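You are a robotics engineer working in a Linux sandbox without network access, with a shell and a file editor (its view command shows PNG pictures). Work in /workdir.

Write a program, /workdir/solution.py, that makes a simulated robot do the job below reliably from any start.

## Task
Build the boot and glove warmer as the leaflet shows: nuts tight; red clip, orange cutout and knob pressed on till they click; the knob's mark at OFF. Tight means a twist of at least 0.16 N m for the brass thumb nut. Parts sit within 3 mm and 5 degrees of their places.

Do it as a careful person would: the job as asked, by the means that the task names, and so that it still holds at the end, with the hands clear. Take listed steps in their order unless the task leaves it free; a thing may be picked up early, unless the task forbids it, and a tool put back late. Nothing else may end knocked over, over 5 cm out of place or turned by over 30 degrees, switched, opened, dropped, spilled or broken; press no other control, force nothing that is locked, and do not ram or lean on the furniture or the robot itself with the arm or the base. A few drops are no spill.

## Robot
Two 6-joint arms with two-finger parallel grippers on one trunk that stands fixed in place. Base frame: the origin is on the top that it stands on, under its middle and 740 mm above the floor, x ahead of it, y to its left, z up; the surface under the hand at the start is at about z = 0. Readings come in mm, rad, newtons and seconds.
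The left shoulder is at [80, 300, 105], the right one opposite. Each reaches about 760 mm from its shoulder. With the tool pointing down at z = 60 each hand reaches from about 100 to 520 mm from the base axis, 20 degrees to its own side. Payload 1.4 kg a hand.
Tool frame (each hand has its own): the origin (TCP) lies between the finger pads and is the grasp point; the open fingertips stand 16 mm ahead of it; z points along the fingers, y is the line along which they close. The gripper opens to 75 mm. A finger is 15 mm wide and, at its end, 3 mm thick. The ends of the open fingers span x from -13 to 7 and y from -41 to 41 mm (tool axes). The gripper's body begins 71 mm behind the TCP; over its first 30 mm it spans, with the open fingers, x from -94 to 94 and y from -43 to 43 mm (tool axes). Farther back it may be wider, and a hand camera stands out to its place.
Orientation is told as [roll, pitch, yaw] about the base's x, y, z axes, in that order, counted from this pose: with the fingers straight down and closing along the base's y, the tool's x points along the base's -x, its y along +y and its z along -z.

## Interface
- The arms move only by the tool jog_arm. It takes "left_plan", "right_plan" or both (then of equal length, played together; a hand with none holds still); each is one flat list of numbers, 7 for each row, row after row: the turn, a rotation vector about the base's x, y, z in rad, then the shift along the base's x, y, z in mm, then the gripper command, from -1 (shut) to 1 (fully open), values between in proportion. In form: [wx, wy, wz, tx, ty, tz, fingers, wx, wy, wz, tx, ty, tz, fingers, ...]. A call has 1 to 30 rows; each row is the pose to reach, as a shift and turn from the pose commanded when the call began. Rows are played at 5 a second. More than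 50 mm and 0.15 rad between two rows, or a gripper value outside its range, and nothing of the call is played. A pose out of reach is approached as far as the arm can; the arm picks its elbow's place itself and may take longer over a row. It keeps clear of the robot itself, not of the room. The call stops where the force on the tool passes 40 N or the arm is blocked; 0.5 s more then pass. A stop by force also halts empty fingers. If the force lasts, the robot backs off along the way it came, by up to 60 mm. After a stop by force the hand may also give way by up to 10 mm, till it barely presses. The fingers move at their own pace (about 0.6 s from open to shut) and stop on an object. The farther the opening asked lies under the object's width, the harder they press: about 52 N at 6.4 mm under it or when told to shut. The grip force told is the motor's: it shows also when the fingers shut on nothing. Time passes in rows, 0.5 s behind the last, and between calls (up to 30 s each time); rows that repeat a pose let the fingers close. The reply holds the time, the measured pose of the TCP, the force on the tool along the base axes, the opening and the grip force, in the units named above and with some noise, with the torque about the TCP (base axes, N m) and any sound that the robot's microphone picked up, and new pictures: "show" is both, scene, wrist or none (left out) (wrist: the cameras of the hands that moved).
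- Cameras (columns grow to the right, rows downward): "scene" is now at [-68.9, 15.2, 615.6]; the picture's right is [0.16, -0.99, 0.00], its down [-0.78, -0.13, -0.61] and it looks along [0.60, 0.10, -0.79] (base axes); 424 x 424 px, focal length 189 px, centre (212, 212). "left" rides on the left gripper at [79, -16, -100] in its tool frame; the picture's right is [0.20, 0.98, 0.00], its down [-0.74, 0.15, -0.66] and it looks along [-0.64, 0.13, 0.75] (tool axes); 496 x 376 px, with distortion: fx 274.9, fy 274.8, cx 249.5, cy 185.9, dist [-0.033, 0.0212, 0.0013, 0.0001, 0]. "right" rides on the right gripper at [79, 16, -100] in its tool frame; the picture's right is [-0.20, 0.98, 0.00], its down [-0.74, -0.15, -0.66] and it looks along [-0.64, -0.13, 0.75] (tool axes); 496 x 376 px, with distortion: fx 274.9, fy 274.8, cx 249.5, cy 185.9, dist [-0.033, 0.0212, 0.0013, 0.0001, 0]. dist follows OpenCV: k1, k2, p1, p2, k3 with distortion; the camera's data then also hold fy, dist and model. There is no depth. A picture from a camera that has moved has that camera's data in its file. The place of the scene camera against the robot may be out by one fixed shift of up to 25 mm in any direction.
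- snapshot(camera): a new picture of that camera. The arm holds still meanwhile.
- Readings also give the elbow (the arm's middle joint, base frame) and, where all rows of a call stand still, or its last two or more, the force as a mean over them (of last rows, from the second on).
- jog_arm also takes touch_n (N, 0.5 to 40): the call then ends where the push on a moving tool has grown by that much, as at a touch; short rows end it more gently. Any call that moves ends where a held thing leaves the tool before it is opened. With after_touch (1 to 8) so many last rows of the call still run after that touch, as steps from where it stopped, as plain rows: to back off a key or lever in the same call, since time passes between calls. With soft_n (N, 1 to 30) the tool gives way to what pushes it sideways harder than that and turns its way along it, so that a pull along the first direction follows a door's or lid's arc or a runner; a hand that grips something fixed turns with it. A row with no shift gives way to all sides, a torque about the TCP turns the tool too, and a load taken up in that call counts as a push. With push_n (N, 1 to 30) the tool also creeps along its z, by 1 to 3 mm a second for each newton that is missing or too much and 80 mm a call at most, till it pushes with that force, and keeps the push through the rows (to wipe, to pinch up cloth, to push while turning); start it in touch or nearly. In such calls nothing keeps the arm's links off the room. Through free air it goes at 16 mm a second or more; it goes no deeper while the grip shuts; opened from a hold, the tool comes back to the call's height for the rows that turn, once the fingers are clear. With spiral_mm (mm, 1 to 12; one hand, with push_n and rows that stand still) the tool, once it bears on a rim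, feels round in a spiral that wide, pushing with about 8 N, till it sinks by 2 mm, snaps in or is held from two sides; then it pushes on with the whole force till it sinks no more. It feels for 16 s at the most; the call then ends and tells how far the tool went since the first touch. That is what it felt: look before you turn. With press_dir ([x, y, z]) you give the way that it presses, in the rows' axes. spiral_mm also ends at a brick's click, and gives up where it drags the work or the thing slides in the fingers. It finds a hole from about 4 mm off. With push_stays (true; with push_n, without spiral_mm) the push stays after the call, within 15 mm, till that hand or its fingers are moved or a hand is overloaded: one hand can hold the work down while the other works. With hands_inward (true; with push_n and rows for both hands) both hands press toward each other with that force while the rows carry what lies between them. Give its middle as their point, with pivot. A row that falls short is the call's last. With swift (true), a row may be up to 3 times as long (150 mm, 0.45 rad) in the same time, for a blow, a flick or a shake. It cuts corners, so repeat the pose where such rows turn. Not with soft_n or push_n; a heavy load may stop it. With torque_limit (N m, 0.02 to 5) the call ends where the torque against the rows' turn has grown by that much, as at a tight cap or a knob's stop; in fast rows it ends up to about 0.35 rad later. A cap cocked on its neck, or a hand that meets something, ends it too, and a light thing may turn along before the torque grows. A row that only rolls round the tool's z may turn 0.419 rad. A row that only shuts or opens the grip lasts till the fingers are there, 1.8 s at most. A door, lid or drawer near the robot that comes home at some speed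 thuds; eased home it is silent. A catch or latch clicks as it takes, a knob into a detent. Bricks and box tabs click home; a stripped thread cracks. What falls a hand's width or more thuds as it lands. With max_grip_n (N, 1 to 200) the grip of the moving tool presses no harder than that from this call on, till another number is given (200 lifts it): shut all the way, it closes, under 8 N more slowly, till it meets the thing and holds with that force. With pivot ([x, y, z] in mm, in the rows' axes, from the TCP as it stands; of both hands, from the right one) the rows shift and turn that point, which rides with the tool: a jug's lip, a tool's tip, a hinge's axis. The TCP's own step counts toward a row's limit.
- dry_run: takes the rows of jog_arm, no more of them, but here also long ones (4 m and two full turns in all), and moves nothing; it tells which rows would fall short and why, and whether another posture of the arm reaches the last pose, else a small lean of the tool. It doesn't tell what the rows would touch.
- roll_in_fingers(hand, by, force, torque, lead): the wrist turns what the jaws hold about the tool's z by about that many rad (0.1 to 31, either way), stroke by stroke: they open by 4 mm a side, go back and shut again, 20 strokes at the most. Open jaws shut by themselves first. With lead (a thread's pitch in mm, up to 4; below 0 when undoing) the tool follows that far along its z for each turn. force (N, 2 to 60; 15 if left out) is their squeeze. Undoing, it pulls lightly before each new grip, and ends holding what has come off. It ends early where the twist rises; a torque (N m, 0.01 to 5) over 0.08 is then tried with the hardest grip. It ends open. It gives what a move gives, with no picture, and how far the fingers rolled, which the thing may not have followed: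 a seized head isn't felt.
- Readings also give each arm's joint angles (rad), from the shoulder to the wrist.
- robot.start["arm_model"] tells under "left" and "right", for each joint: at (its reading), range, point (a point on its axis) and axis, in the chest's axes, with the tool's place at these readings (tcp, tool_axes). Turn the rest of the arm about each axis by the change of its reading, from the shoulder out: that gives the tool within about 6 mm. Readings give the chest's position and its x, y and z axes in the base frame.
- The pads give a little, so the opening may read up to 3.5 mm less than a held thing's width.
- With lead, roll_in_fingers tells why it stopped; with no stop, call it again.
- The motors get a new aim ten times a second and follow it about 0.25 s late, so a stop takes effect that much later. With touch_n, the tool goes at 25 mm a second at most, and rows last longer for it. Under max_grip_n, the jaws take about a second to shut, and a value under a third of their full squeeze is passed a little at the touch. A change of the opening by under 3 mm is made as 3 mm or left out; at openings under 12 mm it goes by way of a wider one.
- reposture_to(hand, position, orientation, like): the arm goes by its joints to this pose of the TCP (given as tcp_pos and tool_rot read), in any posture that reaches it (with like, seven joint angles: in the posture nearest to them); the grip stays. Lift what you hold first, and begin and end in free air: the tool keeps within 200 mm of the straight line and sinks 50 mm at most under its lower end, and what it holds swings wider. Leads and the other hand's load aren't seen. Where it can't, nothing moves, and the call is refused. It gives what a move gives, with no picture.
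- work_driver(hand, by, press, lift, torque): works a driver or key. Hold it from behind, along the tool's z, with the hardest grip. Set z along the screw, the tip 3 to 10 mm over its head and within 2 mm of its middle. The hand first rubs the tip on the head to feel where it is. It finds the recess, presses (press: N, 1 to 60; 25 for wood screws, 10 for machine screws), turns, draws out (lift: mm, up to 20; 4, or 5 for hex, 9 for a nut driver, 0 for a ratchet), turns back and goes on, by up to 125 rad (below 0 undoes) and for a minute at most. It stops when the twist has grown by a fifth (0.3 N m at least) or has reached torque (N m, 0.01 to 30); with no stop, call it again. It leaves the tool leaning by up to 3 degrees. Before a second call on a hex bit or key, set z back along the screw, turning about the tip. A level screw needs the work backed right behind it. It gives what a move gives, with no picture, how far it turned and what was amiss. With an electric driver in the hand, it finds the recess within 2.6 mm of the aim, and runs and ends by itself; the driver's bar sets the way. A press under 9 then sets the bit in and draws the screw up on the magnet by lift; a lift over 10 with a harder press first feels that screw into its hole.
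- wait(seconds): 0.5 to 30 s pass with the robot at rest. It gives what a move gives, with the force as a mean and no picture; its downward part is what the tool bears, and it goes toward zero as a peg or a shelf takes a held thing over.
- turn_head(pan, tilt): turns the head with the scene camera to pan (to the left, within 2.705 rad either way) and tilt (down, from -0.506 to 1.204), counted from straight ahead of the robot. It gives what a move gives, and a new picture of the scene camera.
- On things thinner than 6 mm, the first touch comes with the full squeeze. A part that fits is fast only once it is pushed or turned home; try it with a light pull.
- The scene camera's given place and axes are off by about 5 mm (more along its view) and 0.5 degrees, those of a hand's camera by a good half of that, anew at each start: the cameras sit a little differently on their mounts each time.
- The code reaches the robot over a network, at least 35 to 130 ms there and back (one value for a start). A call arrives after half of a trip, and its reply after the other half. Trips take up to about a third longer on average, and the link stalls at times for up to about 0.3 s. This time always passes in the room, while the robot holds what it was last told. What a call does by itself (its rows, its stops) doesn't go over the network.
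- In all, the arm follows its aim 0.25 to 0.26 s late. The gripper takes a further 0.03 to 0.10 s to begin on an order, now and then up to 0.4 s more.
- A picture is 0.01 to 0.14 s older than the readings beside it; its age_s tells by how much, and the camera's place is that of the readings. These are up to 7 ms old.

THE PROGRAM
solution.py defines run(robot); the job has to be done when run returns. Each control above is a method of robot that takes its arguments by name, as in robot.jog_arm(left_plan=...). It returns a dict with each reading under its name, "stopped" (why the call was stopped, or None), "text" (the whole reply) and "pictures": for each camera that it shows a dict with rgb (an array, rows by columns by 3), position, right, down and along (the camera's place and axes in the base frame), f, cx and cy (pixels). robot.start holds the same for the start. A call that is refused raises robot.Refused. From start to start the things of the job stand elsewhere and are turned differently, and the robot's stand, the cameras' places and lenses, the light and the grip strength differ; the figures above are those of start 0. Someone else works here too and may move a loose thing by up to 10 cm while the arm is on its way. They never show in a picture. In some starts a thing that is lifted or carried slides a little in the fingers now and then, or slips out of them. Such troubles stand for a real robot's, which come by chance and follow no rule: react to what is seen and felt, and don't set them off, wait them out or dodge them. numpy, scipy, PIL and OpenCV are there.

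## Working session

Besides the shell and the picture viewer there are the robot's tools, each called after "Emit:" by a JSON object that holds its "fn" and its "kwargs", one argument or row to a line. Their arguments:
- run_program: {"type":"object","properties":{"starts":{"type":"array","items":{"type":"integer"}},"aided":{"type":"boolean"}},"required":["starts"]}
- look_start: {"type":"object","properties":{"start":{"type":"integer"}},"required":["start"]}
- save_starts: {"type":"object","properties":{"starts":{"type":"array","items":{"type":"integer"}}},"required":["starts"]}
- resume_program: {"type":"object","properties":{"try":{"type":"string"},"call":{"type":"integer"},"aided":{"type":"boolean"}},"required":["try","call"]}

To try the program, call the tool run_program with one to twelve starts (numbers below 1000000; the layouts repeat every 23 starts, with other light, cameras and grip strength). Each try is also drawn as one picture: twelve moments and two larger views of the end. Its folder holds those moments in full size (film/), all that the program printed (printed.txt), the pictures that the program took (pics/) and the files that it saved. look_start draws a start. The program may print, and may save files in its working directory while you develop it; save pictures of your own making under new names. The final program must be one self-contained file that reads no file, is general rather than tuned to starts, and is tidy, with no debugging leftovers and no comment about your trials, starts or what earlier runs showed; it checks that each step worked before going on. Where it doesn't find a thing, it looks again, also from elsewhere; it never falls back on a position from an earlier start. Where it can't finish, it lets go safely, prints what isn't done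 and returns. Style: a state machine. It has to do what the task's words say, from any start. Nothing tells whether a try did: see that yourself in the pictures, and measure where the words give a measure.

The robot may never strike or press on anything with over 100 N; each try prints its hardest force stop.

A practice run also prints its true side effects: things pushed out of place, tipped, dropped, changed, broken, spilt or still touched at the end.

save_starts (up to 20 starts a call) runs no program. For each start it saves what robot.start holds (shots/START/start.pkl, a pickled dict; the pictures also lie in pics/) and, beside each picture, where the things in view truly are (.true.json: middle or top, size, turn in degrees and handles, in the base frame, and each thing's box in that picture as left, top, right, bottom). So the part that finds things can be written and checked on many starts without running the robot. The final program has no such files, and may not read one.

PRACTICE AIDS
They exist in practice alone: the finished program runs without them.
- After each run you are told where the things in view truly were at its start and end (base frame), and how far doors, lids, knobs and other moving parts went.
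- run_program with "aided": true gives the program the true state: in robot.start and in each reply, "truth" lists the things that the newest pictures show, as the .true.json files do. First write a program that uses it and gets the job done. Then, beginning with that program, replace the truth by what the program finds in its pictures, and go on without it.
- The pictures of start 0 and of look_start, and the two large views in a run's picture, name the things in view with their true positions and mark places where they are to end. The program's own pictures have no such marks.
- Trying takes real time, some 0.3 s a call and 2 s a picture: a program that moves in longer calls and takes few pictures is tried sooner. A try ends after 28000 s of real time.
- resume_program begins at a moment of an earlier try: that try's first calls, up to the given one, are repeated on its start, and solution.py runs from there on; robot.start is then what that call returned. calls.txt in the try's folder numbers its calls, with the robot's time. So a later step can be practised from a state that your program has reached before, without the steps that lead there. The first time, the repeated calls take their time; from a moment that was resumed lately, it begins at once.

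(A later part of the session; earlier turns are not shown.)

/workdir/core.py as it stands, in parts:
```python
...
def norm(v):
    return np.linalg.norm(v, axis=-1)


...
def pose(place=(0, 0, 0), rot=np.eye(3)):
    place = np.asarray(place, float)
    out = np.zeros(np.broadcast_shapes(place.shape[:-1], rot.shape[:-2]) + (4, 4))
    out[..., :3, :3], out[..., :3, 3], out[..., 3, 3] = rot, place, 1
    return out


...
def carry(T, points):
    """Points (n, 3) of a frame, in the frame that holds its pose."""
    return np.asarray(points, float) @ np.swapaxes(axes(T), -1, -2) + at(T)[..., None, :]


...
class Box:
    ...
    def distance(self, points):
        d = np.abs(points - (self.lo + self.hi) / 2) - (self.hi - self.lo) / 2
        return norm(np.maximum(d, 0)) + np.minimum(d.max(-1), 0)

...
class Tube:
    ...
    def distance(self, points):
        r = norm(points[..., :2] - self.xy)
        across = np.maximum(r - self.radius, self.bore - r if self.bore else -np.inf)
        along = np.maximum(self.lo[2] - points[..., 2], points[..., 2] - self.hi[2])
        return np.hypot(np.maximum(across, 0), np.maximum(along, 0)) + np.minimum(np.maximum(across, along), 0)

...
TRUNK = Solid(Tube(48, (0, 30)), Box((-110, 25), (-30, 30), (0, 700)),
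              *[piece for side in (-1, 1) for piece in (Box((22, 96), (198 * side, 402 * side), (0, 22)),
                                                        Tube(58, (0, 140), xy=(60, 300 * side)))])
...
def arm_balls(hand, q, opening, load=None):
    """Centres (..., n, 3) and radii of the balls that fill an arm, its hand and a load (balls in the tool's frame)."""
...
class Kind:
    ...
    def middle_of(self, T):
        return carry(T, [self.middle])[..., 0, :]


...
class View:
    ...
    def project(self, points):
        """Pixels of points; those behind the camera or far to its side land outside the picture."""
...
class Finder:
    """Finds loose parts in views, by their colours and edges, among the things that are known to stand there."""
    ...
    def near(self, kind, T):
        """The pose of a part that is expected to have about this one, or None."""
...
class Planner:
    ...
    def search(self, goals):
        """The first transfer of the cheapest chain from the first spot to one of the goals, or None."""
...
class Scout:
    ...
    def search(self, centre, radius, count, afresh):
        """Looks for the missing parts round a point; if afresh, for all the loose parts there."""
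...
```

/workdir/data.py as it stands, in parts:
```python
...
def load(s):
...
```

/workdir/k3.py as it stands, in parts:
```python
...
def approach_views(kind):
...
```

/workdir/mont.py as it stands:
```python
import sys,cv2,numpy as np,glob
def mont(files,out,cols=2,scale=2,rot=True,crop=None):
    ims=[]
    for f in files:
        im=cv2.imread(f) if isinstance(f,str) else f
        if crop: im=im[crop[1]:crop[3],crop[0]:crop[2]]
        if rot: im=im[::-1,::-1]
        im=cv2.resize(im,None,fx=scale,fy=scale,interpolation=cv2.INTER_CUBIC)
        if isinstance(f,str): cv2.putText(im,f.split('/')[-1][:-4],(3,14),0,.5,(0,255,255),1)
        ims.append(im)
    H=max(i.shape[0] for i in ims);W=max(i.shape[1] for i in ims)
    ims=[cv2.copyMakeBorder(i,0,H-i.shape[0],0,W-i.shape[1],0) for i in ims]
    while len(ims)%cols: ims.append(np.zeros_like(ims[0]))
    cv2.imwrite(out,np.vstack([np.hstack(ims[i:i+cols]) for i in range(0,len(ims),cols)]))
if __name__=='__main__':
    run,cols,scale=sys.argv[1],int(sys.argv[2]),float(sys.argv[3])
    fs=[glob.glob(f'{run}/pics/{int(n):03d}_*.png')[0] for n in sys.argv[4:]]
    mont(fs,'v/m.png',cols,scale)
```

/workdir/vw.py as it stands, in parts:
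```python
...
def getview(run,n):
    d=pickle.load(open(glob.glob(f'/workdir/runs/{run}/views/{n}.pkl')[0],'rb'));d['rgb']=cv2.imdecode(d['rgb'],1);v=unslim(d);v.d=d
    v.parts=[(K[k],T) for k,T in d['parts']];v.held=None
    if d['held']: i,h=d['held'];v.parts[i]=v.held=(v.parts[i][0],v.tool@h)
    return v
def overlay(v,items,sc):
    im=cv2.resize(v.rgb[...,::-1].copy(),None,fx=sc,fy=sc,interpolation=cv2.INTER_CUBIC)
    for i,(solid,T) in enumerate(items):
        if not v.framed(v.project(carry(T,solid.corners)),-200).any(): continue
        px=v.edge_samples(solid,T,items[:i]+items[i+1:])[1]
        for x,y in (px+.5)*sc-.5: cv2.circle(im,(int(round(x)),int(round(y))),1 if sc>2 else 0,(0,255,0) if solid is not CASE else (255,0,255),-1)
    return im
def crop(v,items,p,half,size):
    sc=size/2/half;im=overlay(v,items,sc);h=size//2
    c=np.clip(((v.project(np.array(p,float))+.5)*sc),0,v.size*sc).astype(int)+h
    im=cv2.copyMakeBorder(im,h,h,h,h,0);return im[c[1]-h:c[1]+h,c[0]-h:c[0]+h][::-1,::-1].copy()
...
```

View /workdir/v/m.png

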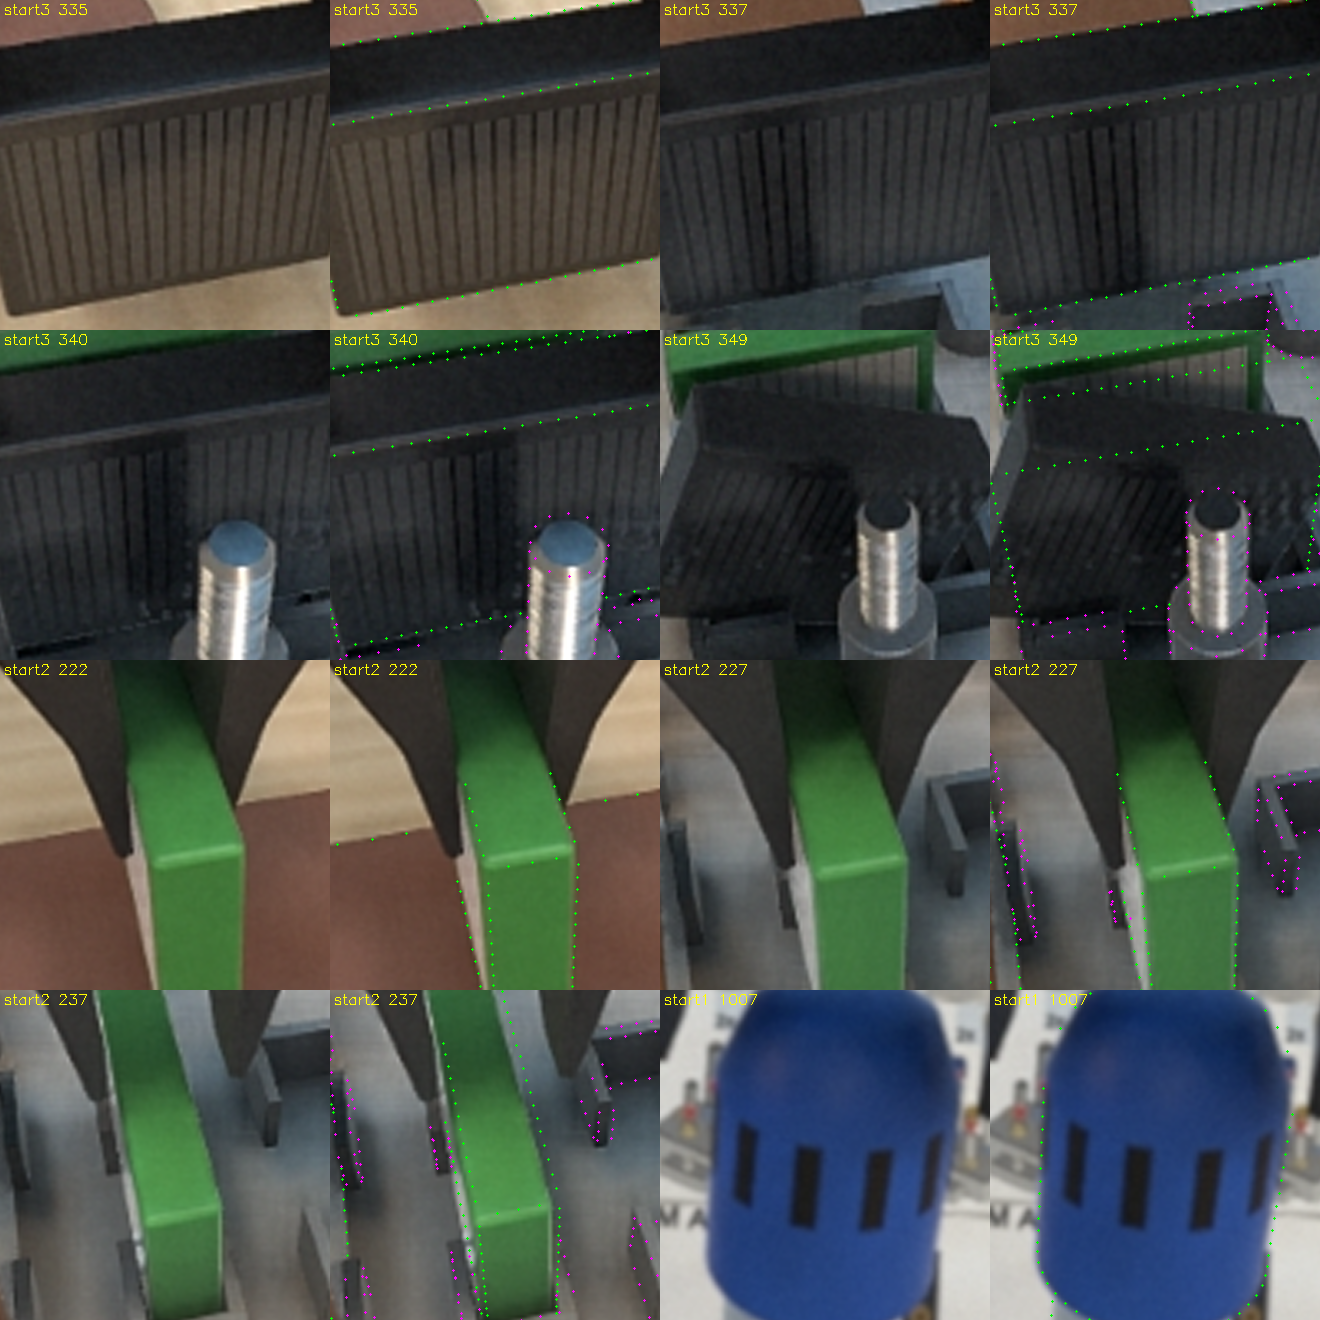

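```bash
cd /workdir && cat > k5.py <<'EOF'
from harness import *
import json
for s in (2,):
  for f in glob.glob(f'shots/{s}/pics/*.true.json'):
    d=json.load(open(f))
    for t in (d if isinstance(d,list) else d.get('things',d)):
        if 'filter' in t['name']: print({k:v for k,v in t.items() if k!='box'})
D=pickle.load(open('runs/016_start14/dry.pkl','rb'))
rec=[]
for h,q,t in D:
    m=re.search(r"\(row (\d+): the arm would meet the robot's body",t)
    if not m: continue
    k=int(m.group(1))-1
    if k<4: continue
    c,r=arm_balls(h,q[k-1],75)
    d=np.array([p.distance(c)-r for p in TRUNK.pieces]);d[:,:2]=999
    own=[2,3] if h=='right' else [4,5]
    rec.append((h,q[k-1],d))
    if len(rec)<70:
        print(h[0],np.round(q[k-1],2),' '.join(f'{n}:{d[i].min():4.0f}({d[i].argmin():3d})' for n,i in (('post',1),('plate',own[0]),('col',own[1]))))
print(len(r))
EOF
python3 k5.py
```

```text
{'name': 'green dust filter', 'centre': [455.0, -280.0, 29.0], 'size': [12.0, 56.0, 46.0], 'yaw': -90.0, 'tilt': 0, 'foot_top_z': [6.0, 52.0]}
{'name': 'black charcoal filter', 'centre': [486.0, -391.0, 23.0], 'size': [16.0, 56.0, 46.0], 'yaw': 106.0, 'tilt': 0, 'foot_top_z': [0.0, 46.0]}
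{'name': 'green dust filter', 'centre': [455.0, -280.0, 29.0], 'size': [12.0, 56.0, 46.0], 'yaw': -90.0, 'tilt': 0, 'foot_top_z': [6.0, 52.0]}
{'name': 'black charcoal filter', 'centre': [486.0, -391.0, 23.0], 'size': [16.0, 56.0, 46.0], 'yaw': 106.0, 'tilt': 0, 'foot_top_z': [0.0, 46.0]}
{'name': 'green dust filter', 'centre': [455.0, -280.0, 29.0], 'size': [12.0, 56.0, 46.0], 'yaw': -90.0, 'tilt': 0, 'foot_top_z': [6.0, 52.0]}
{'name': 'black charcoal filter', 'centre': [486.0, -391.0, 23.0], 'size': [16.0, 56.0, 46.0], 'yaw': 106.0, 'tilt': 0, 'foot_top_z': [0.0, 46.0]}
l [-1.1 -0.8  2.4  1.1  0.9 -0.1] post: 142(181) plate: 129(162) col:  11(162)
l [-1.   0.2  2.4  1.4 -0.8 -0.1] post:  48(116) plate:  30(112) col:  31(160)
l [ 1.3 -1.1  2.5  0.9  1.   0.7] post:  63(  2) plate:  75(175) col:  -4(179)
l [-1.  -1.2  2.5  1.4 -0.7 -1.4] post: 120( 10) plate:  71(  9) col: -10(111)
l [ 0.8 -0.1  2.3  1.3 -0.6 -0.4] post: 262(  2) plate:  91( 31) col:  23(174)
l [-0.9 -0.7  2.4  1.4 -0.7  0.3] post: 101(116) plate:  67( 10) col:  -5(125)
l [ 1.7  0.3  2.3  1.5 -0.7  0.4] post: 359( 13) plate:  30(150) col:  38(115)
l [ 1.5  0.4  2.2  1.5  0.3 -0.4] post: 333(  9) plate:  40( 90) col:  18(  9)
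l [-1.5 -0.1  2.   0.2 -1.1  1.1] post: -33(140) plate: 272(161) col: 160(  2)
l [-0.3 -0.1  2.4  1.4 -0.6 -1.5] post: 170(142) plate:  37(  9) col:   7(152)
l [-1.7  0.2  2.3 -1.   0.9 -1.5] post: -38(  5) plate: 191(  5) col: 127(  3)
l [ 0.4 -0.3  2.3  1.3  0.1 -0.2] post: 213(  2) plate:  60( 13) col:  26(  9)
l [-1.2 -0.8  2.4  1.4  0.6 -1.7] post: 151(151) plate: 123(116) col:   5(116)
l [ 0.2 -0.7  2.4  1.3 -0.   0.1] post: 189(  2) plate:  79( 13) col:  26(174)
l [-1.5  0.2  2.3  1.4  0.5 -0.5] post:  15(  5) plate:  32( 90) col:  33( 94)
l [-1.4 -0.   2.1  0.7  0.4  1.1] post: -22(169) plate: 185(160) col: 156(  2)
l [-1.3 -0.3  2.   0.7 -0.8  0.3] post: -34( 92) plate: 205(175) col: 132(175)
l [-1.4 -0.9  2.3  1.1 -0.9 -0.6] post:  78(150) plate: 117(175) col:  -1(175)
l [-0.8 -0.6  2.5  1.4  0.7 -0.8] post: 165(  5) plate:  93(142) col:   2(118)
l [ 0.3 -1.   2.4  1.4  1.1  1.3] post: 173(  2) plate:  81(175) col:  -9(178)
l [ 0.4  0.4  2.5  1.4  0.6 -1.8] post: 312(  2) plate:  27( 85) col:  10(142)
l [-0.7 -1.1  2.9  0.3 -0.1  0.3] post: 141(162) plate:  24(175) col:  28(179)
l [-1.5 -0.   2.5 -1.  -0.7  0. ] post: -31(143) plate: 176(  5) col: 106(  4)
l [-1.4 -0.7  2.5  1.4 -0.8  0.2] post:  96(142) plate:  87(104) col:  -5(125)
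l [ 1.9 -0.6  2.8  0.6 -0.8  0.7] post: 158(  2) plate:  28(115) col:  24(183)
l [ 1.7 -0.1  2.6  1.4  1.  -0.2] post: 259(  2) plate:  29(142) col:  -6(153)
l [-1.5  0.4  2.2  1.5  0.1 -0.4] post:  -1(  4) plate:  31( 48) col:   0(  9)
l [-1.6  0.1  2.4 -0.4  1.  -0.3] post: -38(181) plate: 113(175) col: 113(  3)
l [-1.6  0.2  2.   1.3  0.3  0.2] post: -19(181) plate:  85(  9) col:  72(174)
l [-1.3  0.4  2.2 -0.8 -1.   0.5] post:   5(162) plate: 192(  4) col: 136(  2)
l [-0.3 -0.3  2.2  1.4  0.5  0.1] post: 212(  2) plate:  89(  9) col:  38( 94)
l [-0.3 -0.1  2.3  1.2  1.1  0.6] post: 206(  2) plate:  79(163) col:  -6(175)
l [1.  0.3 2.2 1.4 1.1 0.7] post: 335(163) plate:  62(152) col:   8(175)
l [ 0.  -0.8  2.4  1.3 -0.4  1.8] post: 202(160) plate: 115( 10) col:   2(150)
l [-0.7 -0.4  2.5  1.1 -0.4  0.4] post: 113(  9) plate:   6( 13) col:  24(160)
l [1.4 0.2 2.2 1.4 0.8 0.3] post: 331(163) plate:  41( 36) col:   8(162)
l [-0.4  0.1  2.5  1.4 -0.9  0.7] post:  83(  9) plate:  39(150) col:  26(150)
l [-1.   0.1  2.2  1.2 -0.2  0.7] post:  68(165) plate:  13( 10) col:  56( 13)
l [-0.1 -0.3  2.5  1.4  0.2  0.4] post: 193(163) plate:  14(  9) col: -16(  9)
l [-0.8 -0.9  2.6  0.6  0.1  0.1] post: 151(152) plate:  65(175) col:   1(179)
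l [-1.2 -0.4  2.6  1.2  0.7 -0.9] post: 113(  5) plate:  43(142) col:   4(134)
l [-0.1 -0.2  2.6  1.3 -0.8  0.9] post: 140( 13) plate:  50(150) col:   8(133)
l [ 1.7 -0.6  2.5  1.   1.   0.6] post: 152(  2) plate:  52(163) col:  -3(175)
l [-1.4 -0.2  2.2  0.4 -0.8 -0.4] post: -27(108) plate: 145(163) col: 149(163)
l [ 1.1 -1.   2.3  1.3  0.1  0.1] post:  74(  2) plate: 108(  9) col:  27(174)
l [ 0.6 -0.5  2.4  0.9 -1.  -0.4] post: 184(  2) plate:  98(175) col: -11(169)
l [-1.8  0.3  1.5  0.7 -0.2  1.1] post: -50(  5) plate: 282(  2) col: 179(  2)
l [ 1.3  0.   2.4  1.4 -0.5  0.4] post: 287(  2) plate:  31(121) col:   8(115)
l [-1.3  0.1  2.4  1.1  1.2  0.6] post:  51(  5) plate:  51(163) col:  -3(175)
l [1.1 0.3 2.2 1.4 1.1 0.7] post: 338(175) plate:  66(152) col:  10(175)
l [-1.6 -0.3  1.9  0.5 -0.3 -0.1] post: -44(134) plate: 215(175) col: 169(  2)
l [-1.7  0.1  2.3 -0.5  0.4  1.8] post: -54(181) plate: 202(  5) col: 123(  3)
l [ 1.5 -0.4  2.6  0.4  1.   0.4] post: 196(  2) plate:  10(175) col:  41(175)
l [-0.7 -1.   2.5  1.1 -0.2 -1.4] post: 158(146) plate:  60(  6) col:  -2(138)
l [-1.8 -0.8  2.4  1.2 -0.3  0.3] post: 107(142) plate:  51( 13) col:   0(160)
l [ 0.1 -0.9  2.5  1.4 -1.1 -1.6] post: 175(142) plate:  56(163) col:  -4(183)
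l [ 1.3  0.3  2.3  1.4 -0.5  0.6] post: 318( 13) plate:  21(121) col:  27(115)
l [-1.6 -0.5  2.2  0.2 -0.2 -0.6] post: -41(127) plate: 187(163) col: 143(  2)
l [-1.3  0.2  1.9  1.  -0.4  1.7] post:   6( 13) plate: 177(150) col: 160(  2)
l [-1.2  0.   1.9  1.2 -0.8  0.8] post: -30(  8) plate: 172( 12) col: 142(160)
l [-1.5 -0.4  2.1  0.2 -0.7 -0.7] post: -39(127) plate: 228(163) col: 154(  2)
l [ 1.4 -0.2  2.3  1.4  0.2 -0.2] post: 240(  2) plate:  52(  6) col:   6(  9)
l [-1.2 -0.1  2.4  1.4 -1.  -1.5] post:  28(150) plate:  38(174) col:  -9(162)
l [-1.4 -0.1  2.   0.9  0.4  1.3] post: -30(175) plate: 165(115) col: 159(  2)
l [ 1.2  0.1  2.4  1.1  0.5 -0.2] post: 303(  2) plate:   9(  9) col:   9(162)
l [-1.6  0.2  1.5  1.4  0.1  1.6] post: -33(181) plate: 203( 13) col: 181(  2)
l [ 0.4  0.2  2.3  1.3  0.7 -0. ] post: 296(  2) plate:  17(  7) col:  17(162)
l [-1.7  0.3  1.9  0.   0.8  1.6] post: -56(  5) plate: 252(  3) col: 156(  2)
l [-1.5  0.1  1.9  0.9  0.6  1.2] post: -27(175) plate: 192(160) col: 162(  2)
184
```

```bash
cd /workdir && cat > k6.py <<'EOF'
from vw import *
out=[]
for run,n in (('015_start2',222),('015_start2',227),('015_start2',237)):
    v=getview(run,n);T=[T for k,T in v.parts if k is DUST_FILTER][0]
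    if n==227: T=T@pose((0,0,-5))
    if n==237: T=pose((0,-36,12))
    for it in ([],[(DUST_FILTER.solid,T)]):
        im=overlay(v,it,4);c=((v.project(carry(T,[[0,0,30]])[0])+.5)*4).astype(int)
        im=cv2.copyMakeBorder(im,500,500,500,500,0)[c[1]:c[1]+800,c[0]+380:c[0]+620][::-1,::-1];out.append(im)
cv2.imwrite('v/m.png',np.hstack(out))
EOF
python3 k6.py
```

```text
(no output)
```

View /workdir/v/m.png

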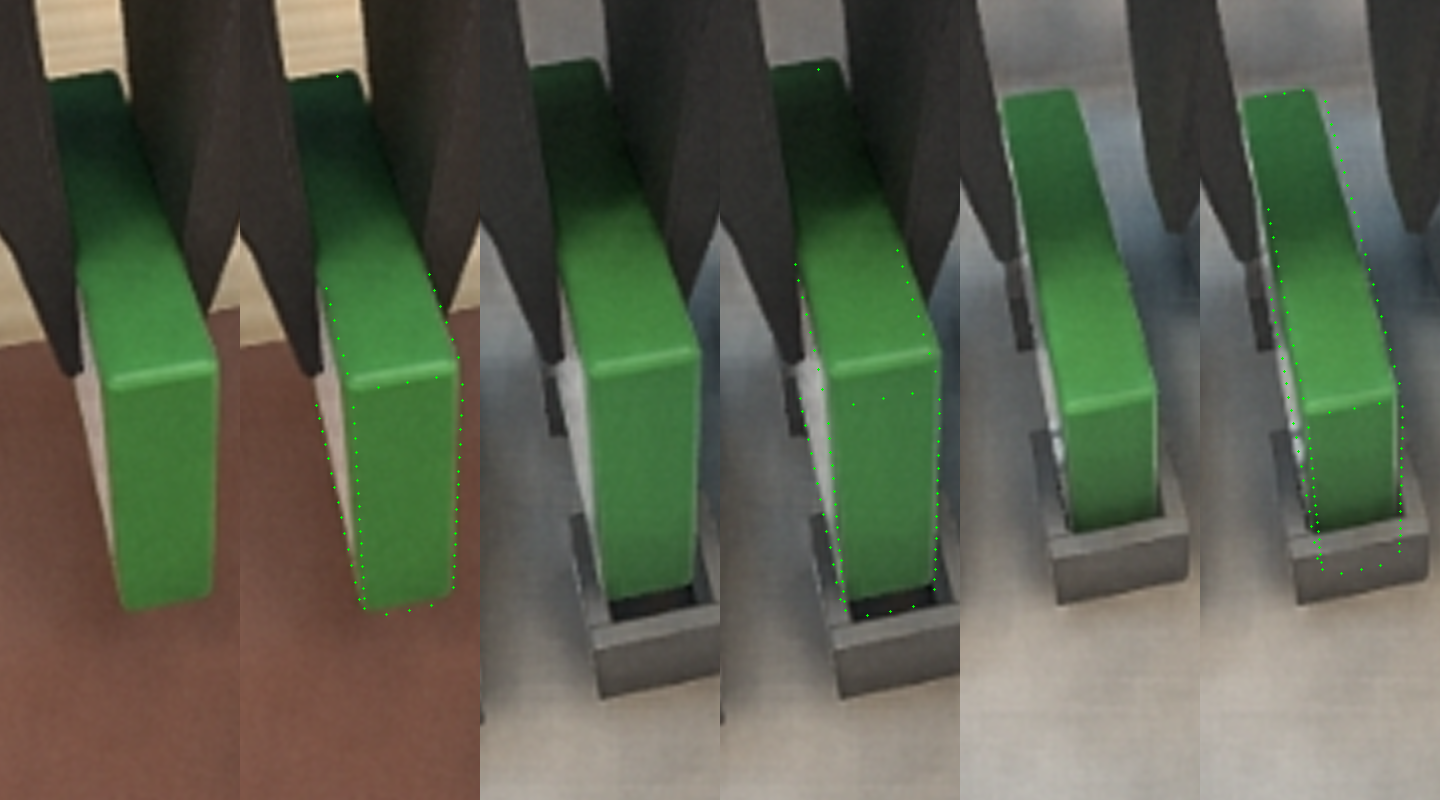

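```bash
cd /workdir && cat > k7.py <<'EOF'
from k3 import *
out=[]
for name,half,idx in (('BLUE_NOZZLE',62,(0,3,5,8)),('YELLOW_NOZZLE',58,(0,3,5,8)),('CUTOUT',36,(0,3,6,9)),('NUT',42,(0,3,22,24))):
    kind=getattr(core,name);L=[x for x in approach_views(kind)]
    for i in idx:
        run,n,nxt=L[i%len(L)];v=getview(run,n)
        T=min([(k,T) for k,T in v.parts if k is kind],key=lambda i:norm(at(i[1])-at(v.tool)))[1]
        oth=[(k.solid,U) for k,U in v.parts if U is not T]
        T2=Finder([v],oth+[(BOARD,HERE)],BARE,np.random.default_rng(0)).near(kind,T);T=T if T2 is None else T2
        out.append(crop(v,[(kind.solid,T)],kind.middle_of(T),half,330))
mont(out,'v/m.png',4,1,False)
EOF
python3 k7.py
```

```text
(no output)
```

View /workdir/v/m.png

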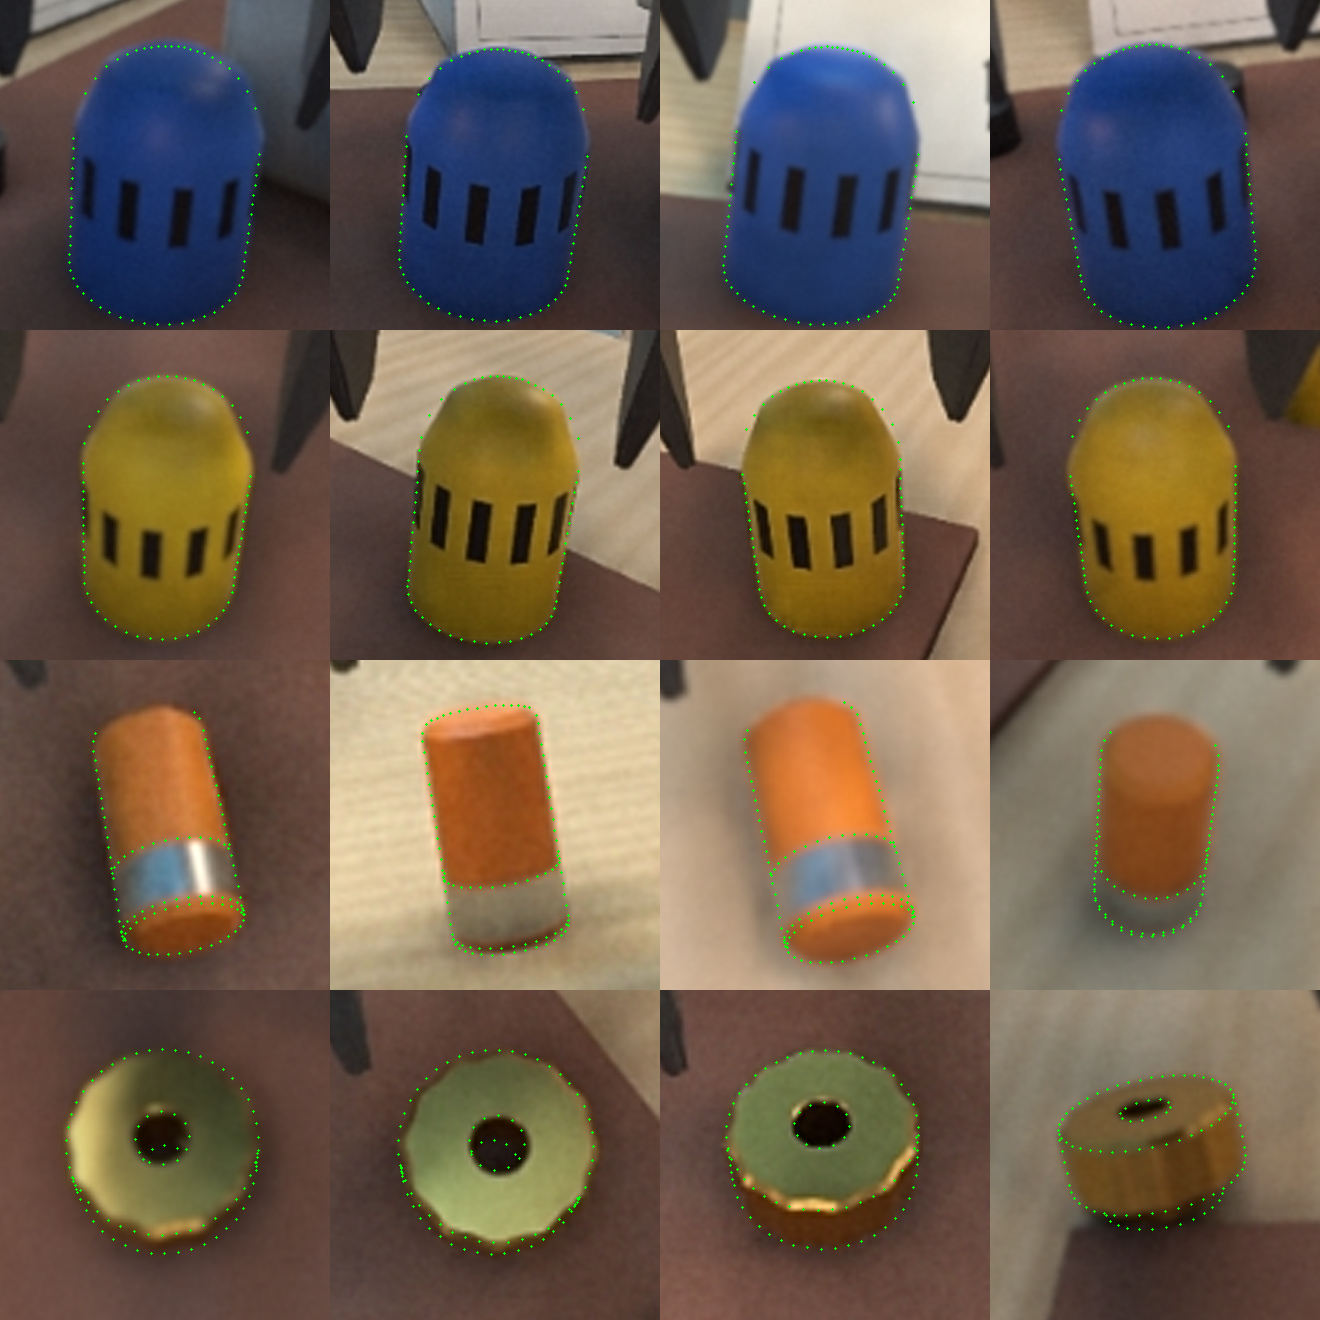

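```bash
cd /workdir && ls && wc -l src/*.py && cat build.py wrap.py ed.py
```

```text
__pycache__
all3.sh
build.py
c1.py
c2.py
c3.py
c4.py
c5.py
c6.py
cams5.pkl
ck
cols.pkl
core.py
d1.py
d2.py
d3.py
d4.py
d5.py
d6.py
data.py
dev.py
dg.py
e1.py
e2.py
e3.py
e4.py
e5.py
ed.py
errfit.py
f1.py
fake.py
fitgeo.py
geo.py
harness.py
k1.py
k2.py
k3.py
k4.py
k5.py
k6.py
k7.py
kin.py
kin0.py
mk.py
mont.py
old.py
ortho.py
p1.py
p2.py
p3.py
pics
runs
sfm.py
shots
solution.py
src
st.py
start0
t1.py
t2.py
t3.py
t4.py
t5.py
t6.py
t7.py
tab.py
v
v6.pkl
vw.py
wrap.py
   177 src/a_head.py
    47 src/a_hue.py
   227 src/b_solid.py
   229 src/c_models.py
   321 src/d_view.py
   299 src/e_detect.py
   211 src/f_bench.py
   185 src/g_plan.py
   194 src/h_rig.py
   390 src/j_hands.py
   267 src/k_job.py
  2547 total
import glob,sys
src=''.join(open(f).read() for f in sorted(glob.glob('/workdir/src/*.py')))
open('/workdir/core.py','w').write(src+'\n\ndef dbg(*a): pass\ndef keep(*a): pass\ndef trace(*a): pass\n')
if len(sys.argv)>1 and sys.argv[1]=='final':
    open('/workdir/solution.py','w').write(''.join(l for l in src.splitlines(True) if not l.rstrip().endswith('#DEV')))
import sys,os
os.environ['OPENBLAS_NUM_THREADS']='1'
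sys.path.insert(0,'/workdir')
from harness import *
def run(robot):
    job,state=session(robot,skip=True)
    drive(job,state)
def sub(f,a,b,n=1):
    f='/workdir/src/'+f if not f.startswith('/') else f
    s=open(f).read(); assert a in s,(f,a); open(f,'w').write(s.replace(a,b) if n==0 else s.replace(a,b,n))
```

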